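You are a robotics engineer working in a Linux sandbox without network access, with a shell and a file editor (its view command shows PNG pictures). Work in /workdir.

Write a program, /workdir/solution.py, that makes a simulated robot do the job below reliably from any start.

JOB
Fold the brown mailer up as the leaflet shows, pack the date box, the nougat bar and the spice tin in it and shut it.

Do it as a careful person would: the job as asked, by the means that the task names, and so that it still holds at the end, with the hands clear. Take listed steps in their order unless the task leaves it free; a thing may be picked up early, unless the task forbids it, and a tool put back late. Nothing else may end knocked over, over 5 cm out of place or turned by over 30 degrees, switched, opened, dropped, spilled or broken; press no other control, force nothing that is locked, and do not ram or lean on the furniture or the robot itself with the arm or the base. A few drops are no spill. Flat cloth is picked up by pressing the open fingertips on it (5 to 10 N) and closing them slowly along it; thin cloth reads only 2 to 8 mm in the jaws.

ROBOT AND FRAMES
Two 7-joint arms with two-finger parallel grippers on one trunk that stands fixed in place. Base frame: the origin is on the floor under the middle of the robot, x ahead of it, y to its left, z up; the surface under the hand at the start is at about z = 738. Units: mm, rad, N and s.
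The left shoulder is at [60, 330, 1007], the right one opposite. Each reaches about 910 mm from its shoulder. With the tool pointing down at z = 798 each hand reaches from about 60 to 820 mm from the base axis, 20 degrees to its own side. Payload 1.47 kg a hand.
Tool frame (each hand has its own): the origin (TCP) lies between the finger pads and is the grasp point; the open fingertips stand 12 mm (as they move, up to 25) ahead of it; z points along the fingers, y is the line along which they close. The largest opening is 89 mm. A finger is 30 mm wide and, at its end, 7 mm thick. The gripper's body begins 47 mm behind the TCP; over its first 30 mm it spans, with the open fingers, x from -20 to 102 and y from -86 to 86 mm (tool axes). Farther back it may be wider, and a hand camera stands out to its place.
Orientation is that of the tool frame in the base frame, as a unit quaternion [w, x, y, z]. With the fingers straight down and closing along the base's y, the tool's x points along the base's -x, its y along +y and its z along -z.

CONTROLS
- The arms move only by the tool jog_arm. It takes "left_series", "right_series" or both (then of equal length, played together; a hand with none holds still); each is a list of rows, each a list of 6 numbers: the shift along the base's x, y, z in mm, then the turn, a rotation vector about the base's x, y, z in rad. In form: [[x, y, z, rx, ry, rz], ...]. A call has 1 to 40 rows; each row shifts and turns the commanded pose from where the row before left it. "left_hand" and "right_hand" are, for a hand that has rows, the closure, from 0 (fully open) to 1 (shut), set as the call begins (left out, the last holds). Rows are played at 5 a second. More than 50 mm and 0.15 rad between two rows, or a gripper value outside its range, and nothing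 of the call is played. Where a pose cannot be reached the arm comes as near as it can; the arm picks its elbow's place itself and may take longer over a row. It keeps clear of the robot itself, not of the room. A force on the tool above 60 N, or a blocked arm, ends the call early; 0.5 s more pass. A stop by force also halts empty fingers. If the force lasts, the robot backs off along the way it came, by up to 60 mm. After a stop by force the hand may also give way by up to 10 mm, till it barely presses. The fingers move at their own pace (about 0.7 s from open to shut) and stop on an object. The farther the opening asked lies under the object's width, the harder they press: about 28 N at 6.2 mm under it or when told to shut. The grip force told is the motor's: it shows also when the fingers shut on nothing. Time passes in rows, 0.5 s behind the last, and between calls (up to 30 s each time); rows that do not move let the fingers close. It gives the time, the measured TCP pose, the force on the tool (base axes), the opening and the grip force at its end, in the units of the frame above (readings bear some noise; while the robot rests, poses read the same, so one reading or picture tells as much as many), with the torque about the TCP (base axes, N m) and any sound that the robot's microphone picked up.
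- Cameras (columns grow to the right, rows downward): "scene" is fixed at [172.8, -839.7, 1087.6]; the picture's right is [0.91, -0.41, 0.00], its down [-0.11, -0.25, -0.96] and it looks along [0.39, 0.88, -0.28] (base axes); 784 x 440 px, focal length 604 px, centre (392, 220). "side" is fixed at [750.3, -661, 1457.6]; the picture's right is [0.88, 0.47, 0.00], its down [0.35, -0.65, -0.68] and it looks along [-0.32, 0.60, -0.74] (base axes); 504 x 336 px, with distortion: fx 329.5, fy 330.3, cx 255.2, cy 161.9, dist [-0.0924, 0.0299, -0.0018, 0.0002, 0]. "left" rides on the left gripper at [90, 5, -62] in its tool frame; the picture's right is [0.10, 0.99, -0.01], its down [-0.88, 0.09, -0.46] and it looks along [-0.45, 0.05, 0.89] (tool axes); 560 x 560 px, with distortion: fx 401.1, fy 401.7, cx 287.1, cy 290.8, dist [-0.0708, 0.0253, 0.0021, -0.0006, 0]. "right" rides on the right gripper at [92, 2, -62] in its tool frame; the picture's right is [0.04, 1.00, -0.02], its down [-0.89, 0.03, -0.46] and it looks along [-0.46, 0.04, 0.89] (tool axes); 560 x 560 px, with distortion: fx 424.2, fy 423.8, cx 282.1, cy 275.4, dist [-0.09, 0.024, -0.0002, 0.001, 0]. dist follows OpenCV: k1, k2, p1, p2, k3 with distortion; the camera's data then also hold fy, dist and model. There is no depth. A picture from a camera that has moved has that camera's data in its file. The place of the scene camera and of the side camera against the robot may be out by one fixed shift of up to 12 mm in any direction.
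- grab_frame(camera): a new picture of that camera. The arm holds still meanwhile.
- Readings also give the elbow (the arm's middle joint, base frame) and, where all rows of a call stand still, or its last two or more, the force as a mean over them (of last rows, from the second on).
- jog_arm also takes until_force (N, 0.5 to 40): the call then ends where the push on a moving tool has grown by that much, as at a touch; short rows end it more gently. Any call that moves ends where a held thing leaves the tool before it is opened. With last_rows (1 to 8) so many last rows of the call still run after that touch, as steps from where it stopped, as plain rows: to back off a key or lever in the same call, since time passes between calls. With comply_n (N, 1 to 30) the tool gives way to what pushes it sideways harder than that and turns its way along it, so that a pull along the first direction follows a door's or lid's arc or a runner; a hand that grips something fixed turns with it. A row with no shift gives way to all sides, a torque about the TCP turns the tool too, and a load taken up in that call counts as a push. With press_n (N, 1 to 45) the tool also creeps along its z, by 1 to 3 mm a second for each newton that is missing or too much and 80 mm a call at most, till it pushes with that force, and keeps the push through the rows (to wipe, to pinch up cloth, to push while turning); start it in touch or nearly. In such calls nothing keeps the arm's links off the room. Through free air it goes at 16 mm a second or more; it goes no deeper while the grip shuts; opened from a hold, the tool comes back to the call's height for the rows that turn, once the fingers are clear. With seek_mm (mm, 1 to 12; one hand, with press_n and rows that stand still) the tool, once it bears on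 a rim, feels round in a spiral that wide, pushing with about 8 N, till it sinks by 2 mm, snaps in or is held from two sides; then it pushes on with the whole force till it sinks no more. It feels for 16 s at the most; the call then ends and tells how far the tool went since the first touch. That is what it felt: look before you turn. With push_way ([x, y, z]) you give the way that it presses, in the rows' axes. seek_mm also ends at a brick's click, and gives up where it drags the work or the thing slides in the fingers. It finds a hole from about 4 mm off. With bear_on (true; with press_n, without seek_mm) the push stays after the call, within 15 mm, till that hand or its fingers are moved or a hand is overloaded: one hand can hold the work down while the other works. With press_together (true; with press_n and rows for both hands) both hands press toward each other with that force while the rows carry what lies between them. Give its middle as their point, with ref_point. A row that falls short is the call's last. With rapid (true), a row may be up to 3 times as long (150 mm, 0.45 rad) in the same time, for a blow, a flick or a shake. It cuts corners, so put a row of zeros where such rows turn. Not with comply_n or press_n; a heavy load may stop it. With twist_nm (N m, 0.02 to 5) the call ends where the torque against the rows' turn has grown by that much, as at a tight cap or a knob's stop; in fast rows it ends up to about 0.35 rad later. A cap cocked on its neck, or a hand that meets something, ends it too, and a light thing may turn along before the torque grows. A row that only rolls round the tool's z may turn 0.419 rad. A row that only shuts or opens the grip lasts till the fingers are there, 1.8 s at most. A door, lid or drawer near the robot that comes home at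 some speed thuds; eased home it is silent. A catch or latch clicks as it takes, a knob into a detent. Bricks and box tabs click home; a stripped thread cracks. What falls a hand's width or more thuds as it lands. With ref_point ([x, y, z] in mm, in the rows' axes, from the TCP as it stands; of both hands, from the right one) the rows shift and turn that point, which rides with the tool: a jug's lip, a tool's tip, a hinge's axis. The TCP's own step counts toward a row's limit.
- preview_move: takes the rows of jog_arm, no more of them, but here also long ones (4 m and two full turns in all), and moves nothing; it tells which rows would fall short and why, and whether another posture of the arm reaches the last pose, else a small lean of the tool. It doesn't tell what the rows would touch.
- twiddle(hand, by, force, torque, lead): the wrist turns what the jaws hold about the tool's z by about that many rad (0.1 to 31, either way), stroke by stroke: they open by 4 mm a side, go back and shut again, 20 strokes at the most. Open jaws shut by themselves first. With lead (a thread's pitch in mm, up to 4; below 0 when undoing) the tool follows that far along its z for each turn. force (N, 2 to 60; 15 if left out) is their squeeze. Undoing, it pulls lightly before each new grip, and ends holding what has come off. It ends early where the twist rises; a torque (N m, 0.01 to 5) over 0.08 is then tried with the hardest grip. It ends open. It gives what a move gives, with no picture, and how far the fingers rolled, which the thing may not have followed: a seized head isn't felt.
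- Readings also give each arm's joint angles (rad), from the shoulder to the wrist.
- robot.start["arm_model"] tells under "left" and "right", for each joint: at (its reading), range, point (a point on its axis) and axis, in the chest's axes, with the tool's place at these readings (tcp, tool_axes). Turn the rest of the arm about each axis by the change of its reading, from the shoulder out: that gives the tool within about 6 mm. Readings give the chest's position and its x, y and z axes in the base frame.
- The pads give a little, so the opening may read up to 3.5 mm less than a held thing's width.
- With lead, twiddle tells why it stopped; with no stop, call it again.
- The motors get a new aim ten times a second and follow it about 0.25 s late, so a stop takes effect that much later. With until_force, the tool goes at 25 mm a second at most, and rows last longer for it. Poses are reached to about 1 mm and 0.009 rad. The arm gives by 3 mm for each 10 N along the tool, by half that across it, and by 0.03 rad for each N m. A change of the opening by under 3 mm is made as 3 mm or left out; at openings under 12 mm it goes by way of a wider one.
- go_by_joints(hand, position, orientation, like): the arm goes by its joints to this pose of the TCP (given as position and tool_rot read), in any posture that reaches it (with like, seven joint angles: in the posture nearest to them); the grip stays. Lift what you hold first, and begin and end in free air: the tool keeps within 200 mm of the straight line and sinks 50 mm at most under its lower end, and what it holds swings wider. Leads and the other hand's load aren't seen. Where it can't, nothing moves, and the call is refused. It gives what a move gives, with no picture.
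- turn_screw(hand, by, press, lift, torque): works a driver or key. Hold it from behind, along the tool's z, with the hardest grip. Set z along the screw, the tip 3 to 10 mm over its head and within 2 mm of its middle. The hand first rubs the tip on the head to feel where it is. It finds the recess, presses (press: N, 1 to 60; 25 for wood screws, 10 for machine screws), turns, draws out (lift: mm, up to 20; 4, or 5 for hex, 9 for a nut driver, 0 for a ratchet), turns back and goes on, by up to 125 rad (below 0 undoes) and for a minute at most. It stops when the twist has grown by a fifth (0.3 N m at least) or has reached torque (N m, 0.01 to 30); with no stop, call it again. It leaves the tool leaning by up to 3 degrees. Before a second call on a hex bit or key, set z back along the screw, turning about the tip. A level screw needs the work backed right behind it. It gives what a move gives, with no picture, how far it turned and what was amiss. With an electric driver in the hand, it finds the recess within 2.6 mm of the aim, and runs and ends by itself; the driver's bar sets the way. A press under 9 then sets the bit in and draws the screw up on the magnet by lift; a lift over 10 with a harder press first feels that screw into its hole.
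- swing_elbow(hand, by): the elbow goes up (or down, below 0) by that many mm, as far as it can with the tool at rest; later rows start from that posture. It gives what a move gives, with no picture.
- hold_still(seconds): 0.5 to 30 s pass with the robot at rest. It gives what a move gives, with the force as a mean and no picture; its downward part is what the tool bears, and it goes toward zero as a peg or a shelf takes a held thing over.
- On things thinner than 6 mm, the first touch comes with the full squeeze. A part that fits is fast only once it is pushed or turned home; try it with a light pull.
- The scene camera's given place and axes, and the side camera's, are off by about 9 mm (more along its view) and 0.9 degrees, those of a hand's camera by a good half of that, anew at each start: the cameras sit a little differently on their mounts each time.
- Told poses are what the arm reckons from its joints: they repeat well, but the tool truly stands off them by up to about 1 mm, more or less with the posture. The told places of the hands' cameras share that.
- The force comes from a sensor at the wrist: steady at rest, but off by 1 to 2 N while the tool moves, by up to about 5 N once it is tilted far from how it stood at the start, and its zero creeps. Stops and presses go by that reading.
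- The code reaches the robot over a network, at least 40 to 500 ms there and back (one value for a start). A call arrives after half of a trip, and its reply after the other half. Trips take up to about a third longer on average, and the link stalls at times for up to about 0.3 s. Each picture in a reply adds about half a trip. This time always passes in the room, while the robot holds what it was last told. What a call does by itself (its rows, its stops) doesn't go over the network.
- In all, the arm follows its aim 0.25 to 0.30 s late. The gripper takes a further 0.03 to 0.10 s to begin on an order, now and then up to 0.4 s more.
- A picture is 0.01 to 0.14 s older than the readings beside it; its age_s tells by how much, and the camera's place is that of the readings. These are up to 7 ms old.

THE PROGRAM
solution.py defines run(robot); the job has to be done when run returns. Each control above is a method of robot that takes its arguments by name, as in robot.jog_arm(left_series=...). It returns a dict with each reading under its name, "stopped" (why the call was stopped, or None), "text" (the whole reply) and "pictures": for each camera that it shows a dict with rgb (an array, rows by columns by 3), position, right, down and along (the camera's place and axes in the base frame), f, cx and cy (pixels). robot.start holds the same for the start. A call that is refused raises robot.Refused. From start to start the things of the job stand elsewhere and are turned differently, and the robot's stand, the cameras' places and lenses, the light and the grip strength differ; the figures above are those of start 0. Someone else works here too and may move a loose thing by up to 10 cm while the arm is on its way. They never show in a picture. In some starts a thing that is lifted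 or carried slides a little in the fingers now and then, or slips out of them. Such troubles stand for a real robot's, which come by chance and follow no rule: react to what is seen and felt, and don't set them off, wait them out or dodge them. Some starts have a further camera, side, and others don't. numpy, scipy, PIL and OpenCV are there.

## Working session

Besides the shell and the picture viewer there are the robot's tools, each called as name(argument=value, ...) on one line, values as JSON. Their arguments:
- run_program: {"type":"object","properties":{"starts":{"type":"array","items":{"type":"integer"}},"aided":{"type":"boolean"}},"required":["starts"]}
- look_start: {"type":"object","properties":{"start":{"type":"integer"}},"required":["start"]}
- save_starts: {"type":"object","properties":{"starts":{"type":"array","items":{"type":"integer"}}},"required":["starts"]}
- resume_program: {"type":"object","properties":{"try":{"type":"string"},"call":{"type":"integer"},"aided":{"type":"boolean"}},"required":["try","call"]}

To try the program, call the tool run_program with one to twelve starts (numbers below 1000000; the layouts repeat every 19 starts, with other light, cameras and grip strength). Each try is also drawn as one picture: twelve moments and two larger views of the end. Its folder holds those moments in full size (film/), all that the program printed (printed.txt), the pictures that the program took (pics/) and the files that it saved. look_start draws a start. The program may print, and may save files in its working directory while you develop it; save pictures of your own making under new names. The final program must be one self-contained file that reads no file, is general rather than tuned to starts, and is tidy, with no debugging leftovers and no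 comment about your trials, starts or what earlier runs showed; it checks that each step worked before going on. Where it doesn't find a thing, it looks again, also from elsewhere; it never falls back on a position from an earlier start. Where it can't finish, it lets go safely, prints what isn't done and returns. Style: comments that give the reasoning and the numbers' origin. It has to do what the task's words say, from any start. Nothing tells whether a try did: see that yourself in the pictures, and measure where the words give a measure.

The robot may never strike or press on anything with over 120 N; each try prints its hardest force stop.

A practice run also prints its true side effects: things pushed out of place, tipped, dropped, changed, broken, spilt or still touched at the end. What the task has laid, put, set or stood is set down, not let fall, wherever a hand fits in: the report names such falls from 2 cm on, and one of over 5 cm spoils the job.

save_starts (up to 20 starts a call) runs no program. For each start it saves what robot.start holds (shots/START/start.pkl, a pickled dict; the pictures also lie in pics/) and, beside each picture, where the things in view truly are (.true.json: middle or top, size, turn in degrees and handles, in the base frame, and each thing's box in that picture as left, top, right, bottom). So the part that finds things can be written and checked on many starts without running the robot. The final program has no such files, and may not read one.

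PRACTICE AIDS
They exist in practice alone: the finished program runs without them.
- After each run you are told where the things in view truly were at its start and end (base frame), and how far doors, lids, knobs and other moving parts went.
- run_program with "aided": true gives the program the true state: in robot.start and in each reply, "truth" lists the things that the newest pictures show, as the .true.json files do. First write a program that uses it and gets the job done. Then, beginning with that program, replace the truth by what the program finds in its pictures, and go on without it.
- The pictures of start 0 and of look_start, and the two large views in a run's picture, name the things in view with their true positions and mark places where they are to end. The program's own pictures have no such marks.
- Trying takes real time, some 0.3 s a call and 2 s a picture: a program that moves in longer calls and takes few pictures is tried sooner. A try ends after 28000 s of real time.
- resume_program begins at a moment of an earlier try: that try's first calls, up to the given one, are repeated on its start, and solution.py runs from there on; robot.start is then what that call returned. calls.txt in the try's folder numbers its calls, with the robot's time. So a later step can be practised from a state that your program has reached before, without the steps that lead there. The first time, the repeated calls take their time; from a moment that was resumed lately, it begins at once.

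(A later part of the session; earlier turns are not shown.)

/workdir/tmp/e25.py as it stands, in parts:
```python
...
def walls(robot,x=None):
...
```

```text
truly, parts that move: brown mailer tuck flap turns from 90 (shut) to 0 (open) degrees: -0 at the start, -0.2 to 117.7 on the way, 88.3 at the end; brown mailer right lid wing turns from 90 (shut) to 0 (open) degrees: 0 at the start, 0 to 149.2 on the way, 88.9 at the end; brown mailer lid turns from 90 (shut) to 0 (open) degrees: -0 at the start, -67.8 to 91.3 on the way, 91.3 at the end; brown mailer right inner wall turns from 90 (shut) to 0 (open) degrees: 0 at the start, 0 to 110.6 on the way, 91.4 at the end; brown mailer right wall top turns from 90 (shut) to 0 (open) degrees: 0 at the start, -0.3 to 98.8 on the way, 87.9 at the end; brown mailer right outer wall turns from 90 (shut) to 0 (open) degrees: -0 at the start, -0.8 to 90.4 on the way, 89.5 at the end; brown mailer right back ear turns from 90 (shut) to 0 (open) degrees: 0 at the start, 0 to 154.3 on the way, 89.5 at the end; brown mailer right front ear turns from 90 (shut) to 0 (open) degrees: -0 at the start, -1.1 to 151.8 on the way, 89.5 at the end
Setback while trying to lay the blank out: the good slipped out of the fingers
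The mailer is folded, packed and shut.

start 118: the program ran to its end; ended at 1559 s after 738 calls; force stops 0; side effects: none; picture: runs/092_start118/film.png
truly, at the start (base frame, mm): brown mailer middle [518.0, 61.0, 749.0], turned -102.0 degrees; date box middle [731.0, 378.0, 757.0], turned -101.0 degrees; brown mailer inside top [522.0, 60.0, 751.0], turned -102.0 degrees; nougat bar middle [651.0, -246.0, 757.0], turned 42.0 degrees; spice tin middle [463.0, -223.0, 757.0], turned -96.0 degrees; brown mailer right inner wall middle [480.0, -119.0, 749.0], turned to 0.0 degrees (shut 90.0, open 0.0); brown mailer left front ear middle [460.0, 188.0, 749.0], turned to -0.0 degrees (shut 90.0, open 0.0); brown mailer right wall top middle [486.0, -88.0, 749.0], turned to 0.0 degrees (shut 90.0, open 0.0); brown mailer right outer wall middle [493.0, -57.0, 749.0], turned to -0.0 degrees (shut 90.0, open 0.0); brown mailer right front ear middle [413.0, -31.0, 749.0], turned to -0.0 degrees (shut 90.0, open 0.0); brown mailer front wall middle [435.0, 79.0, 749.0], turned to 0.0 degrees (shut 90.0, open 0.0); brown mailer left outer wall middle [544.0, 178.0, 749.0], turned to -0.0 degrees (shut 90.0, open 0.0); brown mailer left wall top middle [550.0, 210.0, 749.0], turned to 0.0 degrees (shut 90.0, open 0.0); brown mailer right back ear middle [577.0, -67.0, 749.0], turned to 0.0 degrees (shut 90.0, open 0.0); brown mailer left inner wall middle [557.0, 241.0, 749.0], turned to 0.0 degrees (shut 90.0, open 0.0); brown mailer left back ear middle [624.0, 153.0, 749.0], turned to 0.0 degrees (shut 90.0, open 0.0)
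truly, at the end (base frame, mm): brown mailer middle [504.0, 26.0, 749.0], turned 89.0 degrees; date box middle [476.0, 31.0, 760.0], turned -92.0 degrees; brown mailer inside top [500.0, 26.0, 751.0], turned 89.0 degrees; nougat bar middle [524.0, 28.0, 760.0], turned 90.0 degrees; spice tin middle [495.0, 26.0, 778.0], turned -141.0 degrees; brown mailer left wall top middle [503.0, -62.0, 807.0], turned to 90.9 degrees (shut 90.0, open 0.0); brown mailer right wall top middle [505.0, 114.0, 808.0], turned to 89.0 degrees (shut 90.0, open 0.0); brown mailer left front ear middle [535.0, -62.0, 777.0], turned to 89.5 degrees (shut 90.0, open 0.0); brown mailer left outer wall middle [503.0, -65.0, 779.0], turned to 89.5 degrees (shut 90.0, open 0.0); brown mailer right front ear middle [537.0, 113.0, 777.0], turned to 89.5 degrees (shut 90.0, open 0.0); brown mailer right outer wall middle [505.0, 117.0, 779.0], turned to 89.5 degrees (shut 90.0, open 0.0); brown mailer left inner wall middle [503.0, -58.0, 779.0], turned to 88.4 degrees (shut 90.0, open 0.0); brown mailer left lid wing middle [502.0, -53.0, 784.0], turned to 91.0 degrees (shut 90.0, open 0.0); brown mailer right lid wing middle [504.0, 106.0, 784.0], turned to 89.6 degrees (shut 90.0, open 0.0); brown mailer right inner wall middle [505.0, 110.0, 779.0], turned to 90.3 degrees (shut 90.0, open 0.0); brown mailer left back ear middle [472.0, -61.0, 777.0], turned to 89.5 degrees (shut 90.0, open 0.0)
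truly, parts that move: brown mailer right inner wall turns from 90 (shut) to 0 (open) degrees: 0 at the start, 0 to 109.8 on the way, 90.3 at the end; brown mailer left front ear turns from 90 (shut) to 0 (open) degrees: -0 at the start, -0.7 to 158.8 on the way, 89.5 at the end; brown mailer right wall top turns from 90 (shut) to 0 (open) degrees: 0 at the start, -0.3 to 98.8 on the way, 89 at the end; brown mailer right outer wall turns from 90 (shut) to 0 (open) degrees: -0 at the start, -0.5 to 90 on the way, 89.5 at the end; brown mailer right front ear turns from 90 (shut) to 0 (open) degrees: -0 at the start, -0.2 to 153.1 on the way, 89.5 at the end; brown mailer front wall turns from 90 (shut) to 0 (open) degrees: 0 at the start, 0 to 123.6 on the way, 89.3 at the end; brown mailer left outer wall turns from 90 (shut) to 0 (open) degrees: -0 at the start, -0 to 90.4 on the way, 89.5 at the end; brown mailer left wall top turns from 90 (shut) to 0 (open) degrees: 0 at the start, -0.3 to 99.4 on the way, 90.9 at the end
Setback while trying to fold up the front and the back wall: a pose is out of reach
The mailer is folded, packed and shut.

start 120: the program ran to its end; ended at 1216 s after 623 calls; force stops 0; side effects: none; picture: runs/092_start120/film.png
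truly, at the start (base frame, mm): brown mailer middle [457.0, -199.0, 734.0], turned -104.0 degrees; date box middle [783.0, -395.0, 741.0], turned -21.0 degrees; brown mailer inside top [461.0, -200.0, 735.0], turned -104.0 degrees; nougat bar middle [568.0, 219.0, 741.0], turned -138.0 degrees; spice tin middle [551.0, -430.0, 742.0], turned 22.0 degrees; brown mailer right inner wall middle [411.0, -378.0, 734.0], turned to 0.0 degrees (shut 90.0, open 0.0); brown mailer right wall top middle [419.0, -347.0, 734.0], turned to 0.0 degrees (shut 90.0, open 0.0); brown mailer right outer wall middle [427.0, -315.0, 734.0], turned to -0.0 degrees (shut 90.0, open 0.0); brown mailer right back ear middle [510.0, -329.0, 734.0], turned to 0.0 degrees (shut 90.0, open 0.0); brown mailer right front ear middle [347.0, -287.0, 734.0], turned to -0.0 degrees (shut 90.0, open 0.0); brown mailer right lid wing middle [597.0, -339.0, 734.0], turned to 0.0 degrees (shut 90.0, open 0.0); brown mailer back wall middle [540.0, -221.0, 734.0], turned to -0.0 degrees (shut 90.0, open 0.0); brown mailer left front ear middle [403.0, -70.0, 734.0], turned to -0.0 degrees (shut 90.0, open 0.0); brown mailer left inner wall middle [503.0, -21.0, 734.0], turned to 0.0 degrees (shut 90.0, open 0.0); brown mailer left wall top middle [495.0, -52.0, 734.0], turned to 0.0 degrees (shut 90.0, open 0.0); brown mailer front wall middle [374.0, -178.0, 734.0], turned to -0.0 degrees (shut 90.0, open 0.0)
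truly, at the end (base frame, mm): brown mailer middle [523.0, 67.0, 734.0], turned 94.0 degrees; date box middle [710.0, -399.0, 741.0], turned -90.0 degrees; brown mailer inside top [519.0, 67.0, 735.0], turned 94.0 degrees; nougat bar middle [618.0, 313.0, 741.0], turned 135.0 degrees; spice tin middle [551.0, -430.0, 742.0], turned 22.0 degrees; brown mailer right inner wall middle [512.0, 247.0, 762.0], turned to 1.0 degrees (shut 90.0, open 0.0); brown mailer left wall top middle [531.0, -59.0, 783.0], turned to 40.1 degrees (shut 90.0, open 0.0); brown mailer right wall top middle [514.0, 217.0, 752.0], turned to 0.9 degrees (shut 90.0, open 0.0); brown mailer left inner wall middle [530.0, -32.0, 794.0], turned to 71.0 degrees (shut 90.0, open 0.0); brown mailer left lid wing middle [438.0, -39.0, 842.0], turned to 0.0 degrees (shut 90.0, open 0.0); brown mailer right lid wing middle [425.0, 162.0, 842.0], turned to 0.0 degrees (shut 90.0, open 0.0); brown mailer right front ear middle [558.0, 158.0, 767.0], turned to 88.8 degrees (shut 90.0, open 0.0); brown mailer right outer wall middle [516.0, 186.0, 742.0], turned to 17.3 degrees (shut 90.0, open 0.0); brown mailer left outer wall middle [530.0, -41.0, 757.0], turned to 51.8 degrees (shut 90.0, open 0.0); brown mailer left front ear middle [569.0, -18.0, 767.0], turned to 89.3 degrees (shut 90.0, open 0.0); brown mailer right back ear middle [477.0, 153.0, 768.0], turned to 88.5 degrees (shut 90.0, open 0.0)
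truly, parts that move: brown mailer right inner wall turns from 90 (shut) to 0 (open) degrees: 0 at the start, 0 to 6.8 on the way, 1 at the end; brown mailer right wall top turns from 90 (shut) to 0 (open) degrees: 0 at the start, -0.3 to 7.9 on the way, 0.9 at the end; brown mailer right outer wall turns from 90 (shut) to 0 (open) degrees: -0 at the start, -0.7 to 85.4 on the way, 17.3 at the end; brown mailer right back ear turns from 90 (shut) to 0 (open) degrees: 0 at the start, -0.1 to 149.4 on the way, 88.5 at the end; brown mailer right front ear turns from 90 (shut) to 0 (open) degrees: -0 at the start, -0.6 to 150.3 on the way, 88.8 at the end; brown mailer right lid wing turns from 90 (shut) to 0 (open) degrees: 0 at the start, 0 to 0 on the way, 0 at the end; brown mailer back wall turns from 90 (shut) to 0 (open) degrees: -0 at the start, -0 to 128.2 on the way, 77 at the end; brown mailer left front ear turns from 90 (shut) to 0 (open) degrees: -0 at the start, -0.8 to 154 on the way, 89.3 at the end
Setback while trying to fold the right side wall: the side wall's tabs didn't click home
Setback while trying to fold the right side wall: the side wall's tabs didn't click home
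Setback while trying to fold the right side wall: the side wall's tabs didn't click home
Setback while trying to fold the right side wall: the side wall's tabs didn't click home
Not done: fold the right side wall; fold the left side wall; fold the tuck flap and the left wing; fold the right wing and lean the lid back; pack the date box; pack the nougat bar; pack the spice tin; shut the lid
```

```bash
cd /workdir
dev/sm 092_start124 170 | head -50; dev/sm 092_start129 170 | tail -22;  dev/sm 092_start120 170 | tail -24
```

```text
--- /workdir/runs/092_start124/log.txt
== 0 find the things (try 0) call 0 t0
@21 calib [9.4 -1.7 -2.1 -0.2 -0.2 0.5] [-2.2 6.0 5.9 0.1 0.5 0.0] [449.2 -32.4 742.1 168.4]  sh[0.86] 
== 1 lay the blank out (try 0) call 21 t40
== 2 measure the blank (try 0) call 127 t195
@140 calib [10.1 0.3 -2.8 -0.5 -0.1 0.6] [-2.9 9.0 4.3 -0.3 0.5 -0.0] [520.4 -0.4 742.2 89.8]  sh[0.85] 
== 3 lift the lid's edge (try 0) call 140 t221
@143 look [520.4 -0.9 742.2 89.8]  sh[0.92 0.92] 
@149 look [520.5 -0.1 742.2 89.9]  sh[0.91 0.91] 
## Setback while trying to lift the lid's edge: the tuck flap doesn't overhang the table
== 3 lift the lid's edge (try 1) call 155 t265
@157 look [520.5 -0.7 742.2 89.8]  sh[0.94 0.94 0.94 0.94] 
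@181 look [500.8 -0.7 742.2 89.8]  sh[0.94 0.94] 
 182 reach_under_lid:1157 t310 R[-131.5 240.2 82.0]F[-1 1 1]w0.0/22 right hand OOR: row 26 (row 26: the arm would meet the robot's body; short by 4.0 mm and 0.035 rad)
 183 reach_under_lid:1157 t311 R[-131.4 239.9 82.3]F[-1 1 1]w0.0/22 right hand OOR: row 1 (row 1: the arm would meet the robot's body; short by 15.0 mm and 0.14 rad)
## Setback while trying to lift the lid's edge: a pose is out of reach
== 3 lift the lid's edge (try 2) call 191 t331
@193 look [500.8 -0.6 742.2 89.8]  sh[0.94 0.94 0.94 0.94] 
@202 look [500.6 -0.7 742.2 89.8]  sh[0.94 0.94] 
@208 look [500.7 0.2 742.2 89.9]  sh[0.91 0.91] 
## Setback while trying to lift the lid's edge: the tuck flap doesn't overhang the table
== 3 lift the lid's edge (try 3) call 214 t390
@216 look [500.5 -0.4 742.2 89.8]  sh[0.92 0.92 0.92 0.92] 
@240 look [481.7 -0.9 742.2 89.9]  sh[0.91 0.91] 
 241 reach_under_lid:1157 t435 R[-136.9 228.0 89.6]F[-1 0 1]w0.0/23 right hand OOR: row 25 (row 25: the arm would meet the robot's body; short by 5.0 mm and 0.035 rad)
 242 reach_under_lid:1157 t436 R[-136.8 227.9 89.4]F[-1 0 1]w0.0/22 right hand OOR: row 1 (row 1: the arm would meet the robot's body; short by 17.0 mm and 0.14 rad)
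## Setback while trying to lift the lid's edge: a pose is out of reach
## Not done: lift the lid's edge; lift the front wall's edge; fold up the front and the back wall; fold in the right ears; fold in the left ears; raise the left outer wal
## end t454 real 379 cpu 18
@401 look [518.5 14.1 746.9 89.0]  sh[0.77 0.77] F=85 B=85
@403 look [518.5 14.0 746.9 89.0]  sh[0.75 0.76 0.75 0.76] F=85 B=85
@418 look [518.4 15.4 746.9 88.7]  sh[0.71 0.80 0.71 0.80] F=73 B=73 LO=38
== 9 fold the right side wall (try 0) call 418 t834
@420 look [518.7 15.2 746.9 88.7]  sh[0.79 0.79 0.79 0.79] F=73 B=73 LO=38
@430 look [519.0 15.6 746.9 89.0]  sh[0.77 0.77] F=87 B=86 LO=38
@432 look [518.8 15.9 746.9 89.0]  sh[0.78 0.78 0.78 0.78] F=87 B=86 LO=38
 447 lock_inner_wall:1437 t882 L[86.9 0.9 4.2]F[-1 -0 15]w3.1/25 R[-87.5 35.2 28.7]F[2 -1 -1]w13.3/0.6 heard: click, click
== 10 fold the left side wall (try 0) call 458 t899
@464 look [518.8 15.9 746.9 89.0]  sh[0.01 0.12 0.02 0.05 0.13 0.22] F=89 B=89 LO=38
## Setback while trying to fold the left side wall: the mailer doesn't show as it should
== 10 fold the left side wall (try 1) call 465 t910
@471 look [518.8 15.9 746.9 89.0]  sh[0.01 0.13 0.09 0.15 0.13 0.21] F=89 B=89 LO=38
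## Setback while trying to fold the left side wall: the mailer doesn't show as it should
== 10 fold the left side wall (try 2) call 472 t920
@478 look [518.8 15.9 746.9 89.0]  sh[0.18 0.14 0.01 0.14 0.14 0.24] F=89 B=89 LO=38
## Setback while trying to fold the left side wall: the mailer doesn't show as it should
== 10 fold the left side wall (try 3) call 479 t930
@485 look [518.8 15.9 746.9 89.0]  sh[0.01 0.14 0.01 0.13 0.13 0.26] F=89 B=89 LO=38
## Setback while trying to fold the left side wall: the mailer doesn't show as it should
## Not done: fold the left side wall; fold the tuck flap and the left wing; fold the right wing and lean the lid back; pack the date box; pack the nougat bar; pack the sp
## end t941 real 1057 cpu 28
@406 look [524.9 15.9 732.1 89.9]  sh[0.83 0.83] F=86 B=85
@408 look [525.1 16.0 732.1 89.9]  sh[0.82 0.83 0.82 0.83] F=86 B=85
@423 look [525.1 21.2 732.1 89.6]  sh[0.71 0.79 0.71 0.79] F=76 B=73 LO=38
== 9 fold the right side wall (try 0) call 423 t854
@425 look [524.8 20.9 732.1 89.6]  sh[0.78 0.78 0.78 0.78] F=75 B=73 LO=38
@435 look [524.7 21.4 732.1 89.8]  sh[0.77 0.77] F=82 B=85 LO=38
@443 look [526.6 29.2 732.1 89.6]  sh[0.58 0.70 0.58 0.70] F=75 B=72 LO=38
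@453 look [525.3 29.3 732.1 89.8]  sh[0.75 0.75] F=88 B=87 LO=38
@455 look [525.4 29.3 732.1 89.8]  sh[0.76 0.76 0.76 0.76] F=88 B=87 LO=38
## Setback while trying to fold the right side wall: the side wall's tabs didn't click home
== 9 fold the right side wall (try 1) call 497 t984
@499 look [527.9 38.1 732.1 91.3]  sh[0.29 0.50 0.28 0.50] F=82 B=71 LO=38 RO=50 RT=47 RI=64
@506 look [526.4 38.0 732.1 92.1]  sh[0.49 0.50] F=80 B=80 LO=38 RO=50 RT=47 RI=64
## Setback while trying to fold the right side wall: the side wall's tabs didn't click home
== 9 fold the right side wall (try 2) call 539 t1060
@541 look [524.7 48.1 732.1 92.3]  sh[0.35 0.65 0.35 0.65] F=75 B=72 LO=38 RO=50 RT=47 RI=64
@548 look [526.1 48.5 732.1 93.0]  sh[0.51 0.51] F=80 B=80 LO=38 RO=50 RT=47 RI=64
## Setback while trying to fold the right side wall: the side wall's tabs didn't click home
== 9 fold the right side wall (try 3) call 581 t1138
@583 look [523.8 59.2 732.1 92.8]  sh[0.35 0.67 0.35 0.67] F=75 B=72 LO=38 RO=50 RT=47 RI=64
@590 look [524.4 59.0 732.1 94.2]  sh[0.32 0.33] F=80 B=80 LO=38 RO=50 RT=47 RI=64
## Setback while trying to fold the right side wall: the side wall's tabs didn't click home
## Not done: fold the right side wall; fold the left side wall; fold the tuck flap and the left wing; fold the right wing and lean the lid back; pack the date box; pack t
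## end t1215 real 1454 cpu 26
```

```bash
cd /workdir && cat src/f_fold.py
```

```text
# ---------------------------------------------------------------------------------------------
# Front wall, back wall and ears

# A motion that bends a crease, the angle that this leaves, and the least angle that will do.
Bend = namedtuple("Bend", "crease motion usual least")
HOLD = 33.0   # the press that keeps the blank from sliding on a slippery table


def fold(bench, hand, hold, *bends):
    """While the other hand holds the mailer, make those of the bends that are still wanting."""
    bench.look(hand, view=AFAR)
    place = bench.mailer.origin.copy()
    hold(bench, OTHER[hand])
    for crease, motion, usual, least in bends:
        # A crease's angle shows best to a camera that looks along it.
        view = BESIDE if PANELS[crease].axis[0] else ABOVE
        angle = bench.look(hand, crease, view)
        if np.linalg.norm(bench.mailer.origin - place) > 15:
            raise Setback("the mailer has moved")
        if angle / least < 1 or not bench.tries:
            motion(bench, hand)
            bench.mailer.folds[crease] = usual
            bench.rest(hand)
            if bench.look(hand, crease, view) / least < 1:
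                raise Setback(f"the {crease} crease isn't bent far enough")
    bench.let_go()


def hold_down(bench, hand, x=185.0):
    """Pin the blank with the open fingertips. The hand leans outward to leave the middle free."""
    bench.go(hand, [bench.at(hand, x, 0, z, 90, (22, 0), FULL, (HALF_FINGER, 0, 0))
                    for z in (100, 30, 18, 7)], FULL)
    bench.hands.bear_down(hand, HOLD)


def under_lid(bench, hand, angle=0, deep=38, off=6):
    """Slanted fingers that reach this deep past a corner of the tuck flap and keep off its edge.
    Beside the table they are as far out along the flap as they can be."""
    c, s = cos_sin(angle)
    radius = np.interp(angle, [10, 25], [213, 195])
    return bench.at(hand, TUCK_X + off, WALL_Y + radius * c, radius * s, -90, (40, 0),
                    point=(HALF_FINGER, 0, -deep))


def reach_under_lid(bench):
    """No finger fits under card that lies on the table, so the tuck flap has to overhang the
    table's edge by 22 mm. Gives the hand that finds room there."""
    for hand in reversed(HANDS):
        bench.rest(*HANDS)
        bench.look(hand)
        way_in = [bench.at(hand, 200, 100, 130, -20), under_lid(bench, hand, 12, -45),
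                  under_lid(bench, hand, deep=-35)]
        bench.go(hand, way_in, 0)
        if not bench.go(hand, under_lid(bench, hand), until_force=3):
            return hand
        bench.go(hand, way_in[::-1])
    bench.spot[0] = bench.mailer.origin[0] - 20
    raise Setback("the tuck flap doesn't overhang the table")


def lift_lid(bench):
    """Bent to 55 degrees, the back crease keeps enough for a finger to get under the lid."""
    if bench.tries and bench.look("right", "back") < 4:
        lay_out(bench)
    hand = reach_under_lid(bench)
    hold_down(bench, OTHER[hand], x=30)
    bench.go(hand, [under_lid(bench, hand, angle, 28, 0)
                    for angle in (*range(5, 56, 5), 55, 45, 35, 25)]
             + [under_lid(bench, hand, 22, 28, 35), under_lid(bench, hand, 35, 0, 70)], speed=100)
    bench.mailer.folds["back"] = 18
    bench.rest(hand)
    if bench.look(hand, "back") < 11:
        raise Setback("the back crease isn't bent far enough")
    bench.let_go()


def lift_front(bench):
    """The front wall lies flat on the table. But when one hand presses just behind the bent back
    crease, the bottom tips up against its slanted tips, and the front edge meets the other hand's
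    finger 19 mm above its end. A push buckles it upward."""
    tipped = 8

    def holder(z, y=WALL_Y + 6, lean=tipped):
        return bench.at("left", -13, y, z, -180, (0, lean), point=(HALF_FINGER, 0, 0))

    def finger(angle, into, above=0):
        c, s = cos_sin(tipped + angle)
        return bench.at("right", 26, into - WALL_Y - WALL * c,
                        2 * WALL_Y * cos_sin(tipped)[1] + WALL * s - 19 + above, 90,
                        point=(0, -2 * PAD, 0))

    bench.look("right", view=AFAR)
    bench.go("left", [holder(z) for z in (130, 30, 18, 8)], 0)
    bench.hands.bear_down("left", HOLD)
    bench.go("right", [finger(0, -10, above) for above in (120, 30, 0)], 0)
    # Both arms together yield by about 1 mm for each newton.
    bench.go("right", [finger(0, 0), finger(0, 6)]
             + [finger(angle, np.interp(angle, [25, 60], [11 + bench.tries, 7]))
                for angle in (*range(0, 61, 5), 60)]
             + [finger(45, 0), finger(25, -12), finger(25, -14, 70)])
    # The lid's weight may keep the blank tipped, so the bottom is stroked down again.
    bench.hands.ease_off("left", 0)
    bench.hands.lift("left", 8)
    bench.go("left", [holder(8, 45, 0), holder(CARD, 30, 0)], speed=40)
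    bench.let_go()
    bench.mailer.folds.update(front=28, back=12)
    if bench.look("right", "front") < 20:
        raise Setback("the front crease isn't bent far enough")


def sweep_front(bench, hand):
    """The finger's smooth narrow side pushes; the camera is turned away from the leaflet."""
    def finger(y, z):
        return bench.at(hand, -30, y, z, -180, point=(HALF_FINGER, 0, 0))

    def behind(angle):
        c, s = cos_sin(angle)
        return finger(-WALL_Y - (WALL if angle < 90 else 42) * c - 1.5 * s, 1.5 + 42 * s - 1.5 * c)

    bench.go(hand, [finger(-122, 130), finger(-122, 40), finger(-122, 10)], 0)
    bench.go(hand, [behind(angle) for angle in np.linspace(20, 131, 15)])
    bench.hands.wait(15)
    bench.go(hand, [behind(angle) for angle in range(115, 54, -15)] + [finger(-110, 130)])


def sweep_back(bench, hand):
    """The finger goes under the tuck flap's edge, raises the lid and slides down to the wall."""
    def finger(y, z, lean=0.0, depth=0.0):
        return bench.at(hand, -30, y, z, 0, (0, lean), point=(HALF_FINGER, 0, -depth))

    def behind(angle):
        c, s = cos_sin(angle)
        radius = np.interp(angle, [50, 70, 90, 120], [219, 200, 195, 48])
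        return finger(WALL_Y + radius * c + 1.5 * s, 1.5 + radius * s - 1.5 * c,
                      np.interp(angle, [15, 35, 55, 105, 130], [28, 38, 55, 55, 45]),
                      np.interp(angle, [50, 70], [20, 0]))

    bench.go(hand, [bench.at(hand, 200, 60, 200), bench.at(hand, 170, 295, 130),
                    finger(300, 90, 20), finger(295, 36, 20, 20), finger(278, 36, 26, 20)], 0)
    bench.go(hand, [behind(angle) for angle in np.linspace(10, 130, 25)])
    bench.hands.wait(15)
    bench.go(hand, [behind(angle) for angle in range(125, 59, -5)]
             + [bench.at(hand, 190, 160, 170, 0, (0, 20)), bench.at(hand, 220, 0, 200)])


def fold_walls(bench):
    """Bent to 130 degrees and held, a wall stays at about 74. Any farther, and its flat ears
    would strike the side flaps."""
    fold(bench, "right", hold_down,
         Bend("front", sweep_front, 74, 62), Bend("back", sweep_back, 74, 62))


def sweep_ear(bench, hand, end):
    """Swing the front (end -1) or back (1) ear in to 150 degrees, from where it returns to 90.
    Behind the back ear the hand leans outward and then forward, to pass the lid's wing."""
    def finger(x, inward, z, angle=0):
        lean = np.interp(angle, [25, 80], [47, 0]), np.interp(angle, [40, 120], [0, -10])
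        return bench.at(hand, x, end * (WALL_Y - inward), z,
                        end * np.interp(angle, [30, 90, 130, 150], [0, 50, 50, 30]),
                        lean if end > 0 else (0, 0))

    def behind(angle, radius):
        c, s = cos_sin(angle)
        off = HALF_FINGER + CARD / 2
        return finger(EAR_X + radius * c + off * s, radius * s - off * c,
                      np.interp(angle, [120, 150], [21, 13]), angle)

    bench.go(hand, [finger(175, -56, 80), finger(165, -56, 21), finger(129, -56, 21)], 0)
    bench.go(hand, [behind(angle, np.interp(angle, [0, 90, 150], [43, 46, 40]))
                    for angle in range(-5, 156, 10)])
    bench.hands.wait(8)
    bench.go(hand, [behind(angle, 36) for angle in range(135, 59, -15)] + [finger(170, 0, 30)])


def fold_ears(bench, hand):
    fold(bench, hand, hold_down,
         Bend(f"{hand} front ear", partial(sweep_ear, end=-1), 90, 55),
         Bend(f"{hand} back ear", partial(sweep_ear, end=1), 90, 55))


# ---------------------------------------------------------------------------------------------
# Side walls

# A side wall's top fits between the front and the back wall only while these stand at under 91
# degrees, and over their ears only from about 84 on. Pressing the mailer down adds a degree.
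NEARLY_UPRIGHT = 86.0


def astride(bench, hand, x, z, opening, y=-4.0, lean=(0.0, 0.0)):
    """A pose with one finger inside a side wall and one outside."""
    return bench.at(hand, x, y, z, 0, lean, opening)


def take_as_folded(bench, hand, outer, top, inner):
    bench.mailer.folds.update({f"{hand} outer": outer, f"{hand} top": top, f"{hand} inner": inner})


def draw_ears(bench, hand, y, narrowest):
    """While the walls lean outward, their ears point upward. Two fingertips that close on the
    ears' sloping edges, and sink along with them, draw both walls upright."""
    def fingers(opening, above=0):
        return bench.at(hand, EAR_X, y, 40 + 0.32 * opening + above, 90, opening=opening)

    bench.go(hand, [bench.at(hand, 170, -20, 130, 90), fingers(56, 42), fingers(56, 22)], 56)
    for opening in np.linspace(56, narrowest, 3):
        bench.go(hand, fingers(opening), opening, speed=30)
    bench.mailer.folds.update({name: 90 for name in PANELS if name.endswith("ear")})


def pinch(bench, hand, what):
    if bench.hands.grip(hand, 0) < CARD / 2:
        raise Setback(f"the fingers missed the {what}")


def pinch_ears(bench, hand, z=4.6):
    """The tips of both ears meet in the middle of the side, so one pinch keeps both walls up."""
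    fingers = partial(astride, bench, hand, EAR_X, y=0, lean=(0, -4))
    bench.go(hand, [astride(bench, hand, 170, 130, 40, -15), fingers(110, 40, y=-8),
                    fingers(30, 40)], 40)
    bench.go(hand, [fingers(30, 16)] * 2 + [fingers(z, 16)], 16, speed=60)
    pinch(bench, hand, "ears")
    bench.mailer.folds.update(front=NEARLY_UPRIGHT, back=NEARLY_UPRIGHT)


def hold_upright(bench, hand):
    """The other hand draws the walls upright for this one to hold, and sees how they stand. Each
    mm that it is off the middle tilts them by 1.7 degrees, and each mm of its opening by 0.45."""
    other = OTHER[hand]
    y, narrowest = 0.0, 30.0
    for attempt in range(4):
        if attempt:
            bench.free(hand)
            bench.mailer.folds.update(front=74, back=74)
        bench.look(other, "back")
        if bench.mailer.folds[f"{other} inner"]:
            # A side flap that has sprung out again covers the far ears. The near ones, pinched
            # 10 mm higher and pressed down, turn the walls by the 12 degrees that are missing.
            pinch_ears(bench, hand, 14.5)
            bench.go(hand, raised(bench.hands.aim[hand], -10), speed=20)
            bench.hands.bear_down(hand, 15)
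            return
        draw_ears(bench, other, y, narrowest)
        pinch_ears(bench, hand)
        bench.hands.lift(other, 80)
        bench.look(other)
        front, back = (bench.mailer.folds[wall] - NEARLY_UPRIGHT for wall in ("front", "back"))
        if max(abs(front), abs(back)) < 2.5:
            return
        y = np.clip(y + (front - back) / 2 / 1.7, -3, 3)
        narrowest = np.clip(narrowest + (front + back) / 2 / 0.45, 16, 42)


def pinch_wall(bench, hand):
    bench.look(hand)
    bench.go(hand, [astride(bench, hand, x, z, 30, y) for x, y, z in
                    ((150, -25, 150), (EAR_X, -8, 90), (EAR_X, -4, 72), (EAR_X, -4, 9))], 30)
    pinch(bench, hand, "side wall")


def flap_finger(bench, hand, x, z, lean, level=0.0):
    """Shut fingers against a side flap: the narrow side of the tips while they lie nearly level
    under it (level 1), the inner finger's back once it stands (level 0)."""
    return bench.at(hand, x, -8, z, -90 * level, (lean, 0),
                    point=(HALF_FINGER * level, PAD * (1 - level), 0))


def under_flap(bench, hand, angle):
    c, s = cos_sin(angle)
    return flap_finger(bench, hand, SIDE_X + 104 * c, 104 * s, np.interp(angle, [50, 90], [55, 30]),
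                       np.interp(angle, [50, 90], [1, 0]))


def raise_outer_wall(bench, hand):
    """The other hand, which holds the far side, tips the mailer by 9 degrees. That lifts the
    flap's end by 45 mm, so that the fingers get under it."""
    holder = OTHER[hand]
    level = bench.hands.aim[holder]
    outward = (bench.at(holder, 1, 0, 0) - bench.at(holder, 0, 0, 0))[:2]
    bench.go(hand, [bench.at(hand, 230, -8, 140, 0, (20, 0)), flap_finger(bench, hand, 232, 60, 55, 1),
                    flap_finger(bench, hand, 228, 29, 55, 1)], 0)
    if bench.mailer.folds[f"{hand} outer"] < 22:
        bench.go(holder, level + np.r_[outward, 1, 0, 9 * outward, 0, 0, 0])
    bench.go(hand, under_flap(bench, hand, 16))
    bench.hands.move({hand: under_flap(bench, hand, 30), holder: level})
    bench.hands.bear_down(holder, 15)
    bench.go(hand, [under_flap(bench, hand, angle) for angle in range(40, 91, 10)])


def roll_inner_wall(bench, hand):
    """Raise the side flap, roll it over the ears and push it down into the box, which takes about
    4 N. A flap that has sprung out again is curled already, and is gathered from outside."""
    def over(angle):
        c, s = cos_sin(angle)
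        radius = np.interp(angle, [100, 170], [45, 38])
        return flap_finger(bench, hand, 88 + radius * c, RIM + radius * s,
                           np.interp(angle, [100, 160], [30, 0]))

    fingers = partial(astride, bench, hand)
    if bench.mailer.folds[f"{hand} inner"]:
        bench.look(hand)
        bench.go(hand, [fingers(x, z, FULL, -8, (lean, 0)) for x, z, lean in
                        ((150, 140, 35), (125, 58, 35), (70, 66, 35), (51, 58, 10))], FULL)
        for opening in (66, 44):
            bench.go(hand, fingers(95 - opening / 2, 56, opening, -8, (10, 0)), opening)
    else:
        bench.look(hand, f"{hand} outer")
        raise_outer_wall(bench, hand)
        bench.go(hand, [over(angle) for angle in range(100, 176, 15)])
        bench.go(hand, fingers(84, 63, 60, -8), 60, speed=75)
        if bench.go(hand, fingers(83, 39, 60, -8), until_force=11):
            raise Setback("the inner wall is jammed")
    for inner, opening, z in ((50, 44, 36), (58, 36, 20), (61, 33, 8)):
        bench.go(hand, fingers(inner + opening / 2, z, opening), opening, speed=40)


def lock_inner_wall(bench, hand):
    """Pinch the inner wall against the ears. Then the hand tilts until its palm lies on the wall's
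    top, and presses the tabs into their slots while the slack jaws keep the wall from springing
    out."""
    fingers = partial(astride, bench, hand, opening=13)
    tilted = partial(fingers, EAR_X + 0.5, lean=(0, -35))
    for _ in range(3):
        bench.go(hand, [fingers(x, 8) for x in (80, 83, 85, 86, EAR_X, EAR_X)], 0)
        if bench.hands.opening(hand) < 2.5 * CARD:
            raise Setback("the side flap didn't come up")
        # Three layers of card are 10 mm thick. While the tabs drag on the bottom the jaws stay
        # wider than that, and rocking the hand frees them.
        for _ in range(3):
            if bench.hands.opening(hand) >= 11:
                bench.go(hand, [fingers(EAR_X, 9, lean=(6, 0))] * 2 + [fingers(EAR_X, 8)])
        bench.hands.grip(hand, 13)
        tilt = [fingers(EAR_X, 22), tilted(28, y=15), tilted(28, y=34)]
        bench.go(hand, tilt, speed=60)
        bench.go(hand, tilted(0, y=34), speed=10, until_force=25)
        bench.go(hand, tilt[::-1], speed=60)
        if bench.hands.clicks[hand] >= 2:
            take_as_folded(bench, hand, 90, 90, 90)
            bench.mailer.folds.update(front=89, back=89)
            return
        bench.go(hand, fingers(EAR_X, 8))
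    take_as_folded(bench, hand, 50, 47, 64)   # as it springs out when the hand leaves it
    raise Setback("the side wall's tabs didn't click home")


def start_side_wall(bench, hand):
    """The leaflet has both outer walls up before an inner wall is rolled in."""
    hold_upright(bench, OTHER[hand])
    bench.look(hand, f"{hand} outer")
    raise_outer_wall(bench, hand)
    bench.go(hand, [under_flap(bench, hand, angle) for angle in range(80, 29, -10)]
             + [flap_finger(bench, hand, 230, 70, 55, 1), bench.resting(hand)])
    bench.free(OTHER[hand])
    bench.mailer.folds.update({f"{hand} outer": 29, "front": 74, "back": 74})
    if bench.look(OTHER[hand], f"{hand} outer") < 15:
        raise Setback("the side flap didn't come up")


def fold_side_wall(bench, hand, hold):
    hold(bench, OTHER[hand])
    roll_inner_wall(bench, hand)
    lock_inner_wall(bench, hand)
    bench.let_go()


# ---------------------------------------------------------------------------------------------
# The lid's flaps

# The tuck flap passes the front wall when it is bent by over 104 degrees. The less it is ever bent
# beyond that, the harder it springs against the wall afterwards, and the better it holds the lid.
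TUCKED = 115.0


def hold_front(bench, hand):
    """Hold the box down by its front wall, where the hand is clear of the lid's flaps."""
    bench.go(hand, [bench.at(hand, 170, -70, 130, 60)]
             + [bench.at(hand, x, -WALL_Y, z, 90, (28, 0)) for x, z in ((55, 85), (46, 33))], 30)
    pinch(bench, hand, "front wall")
    bench.hands.bear_down(hand, 20)


def on_tuck(bench, hand, lid, tuck, away=0.0):
    """The pose that pinches the tuck flap from the side, with these angles of the two creases."""
    flap = rotation((lid + tuck, 0, 0))
    crease = np.array([0, WALL_Y, HINGE_Z]) + rotation((lid, 0, 0)) @ (0, 0, LID)
    turn, lean = turn_and_lean(flap @ tool_frame(pose(0, 0, 0, 180, (62, 0)))[1], 220)
    return bench.at(hand, *(crease + flap @ (42 + away, 0, 29 + away / 2)), turn - 270, lean)


def pinch_tuck(bench, hand):
    fingers = partial(on_tuck, bench, hand, bench.mailer.folds["lid"], bench.mailer.folds["tuck"])
    bench.go(hand, [bench.at(hand, 210, 0, 200, -40, (30, 0)), fingers(85), fingers(55), fingers(0)],
             36)
    pinch(bench, hand, "tuck flap")


def bend_tuck(bench, hand):
    """The tuck flap is pinched and turned, and keeps about half of that bend."""
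    fingers = partial(on_tuck, bench, hand)
    pinch_tuck(bench, hand)
    bench.go(hand, [fingers(-tuck / 10, tuck)
                    for tuck in np.linspace(bench.mailer.folds["tuck"], TUCKED, 11)])
    bench.go(hand, [fingers(*folds) for folds in np.linspace((-TUCKED / 10, TUCKED), (0, 60), 6)])
    bench.hands.grip(hand, 20)
    bench.go(hand, fingers(0, 60, 100))


def bend_wing(bench, hand):
    """A level hand sweeps the wing forward and in. Then one finger reaches behind the lid and the
    jaws squeeze the wing against it to 150 degrees, from where it returns to 90."""
    def finger(out, forward, opening=0.0):
        return bench.at(hand, WING_X + out, WALL_Y - forward, 135, -90, (80, 0), opening,
                        (HALF_FINGER, -opening / 2, 0))

    def behind(angle, radius):
        # At first the wing's edge bears on the thick part of the finger, later on its tip.
        c, s = cos_sin(angle)
        thick = np.interp(angle, [30, 50], [1, 0])
        return finger(radius * c + 1.5 * s - 8.5 * thick,
                      radius * s - 1.5 * c - np.interp(angle, [80, 100], [PAD, -PAD]) - PAD * thick
                      + np.interp(angle, [0, 20, 90], [0, 7, 0]))

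    bench.go(hand, [bench.at(hand, 230, -50, 140, 0, (20, 0)), finger(110, 0), finger(70, -28),
                    finger(30, -28)], 0)
    bench.go(hand, [behind(angle, np.interp(angle, [30, 50, 80, 100], [40, 36, 40, 30]))
                    for angle in range(0, 136, 15)], speed=40)
    bench.go(hand, [behind(110, 32), finger(30, 36)], speed=60)
    bench.go(hand, [finger(30, 36, 56)] * 2, 56)
    bench.go(hand, [finger(10, 36, 56), finger(-12, 35, 56), finger(-30, 27, 56)], speed=40)
    gap = CARD + 30 * np.tan(np.radians(180 - 156))
    bench.go(hand, [finger(-30, 27, 36)] * 2, 36)
    bench.go(hand, [finger(-30, gap - CARD / 2, gap)] * 2, gap)
    bench.hands.wait(8)
    bench.go(hand, [finger(-30, 26, 36)] * 2, 36)
    bench.go(hand, [finger(-15, 30, 36), finger(10, 30, 36)], speed=50)
    bench.go(hand, finger(80, 30, 36))


def lean_lid(bench, hand):
    """The lid has to lean back by some 35 degrees for a hand with the date box to get past it."""
    fingers = partial(on_tuck, bench, hand)
    pinch_tuck(bench, hand)
    bench.go(hand, [fingers(lid, 65) for lid in np.linspace(bench.mailer.folds["lid"], -70, 8)])
    bench.hands.wait(5)
    bench.go(hand, [fingers(-55, 65), fingers(-40, 60)])
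    bench.hands.grip(hand, 20)
    bench.go(hand, fingers(-40, 60, 100))


def fold_left_flaps(bench):
    fold(bench, "left", hold_front,
         Bend("tuck", bend_tuck, 58, 46), Bend("left wing", bend_wing, 90, 65))


def fold_right_flaps(bench):
    fold(bench, "right", hold_front,
         Bend("right wing", bend_wing, 90, 65), Bend("lid", lean_lid, -39, -30))
```

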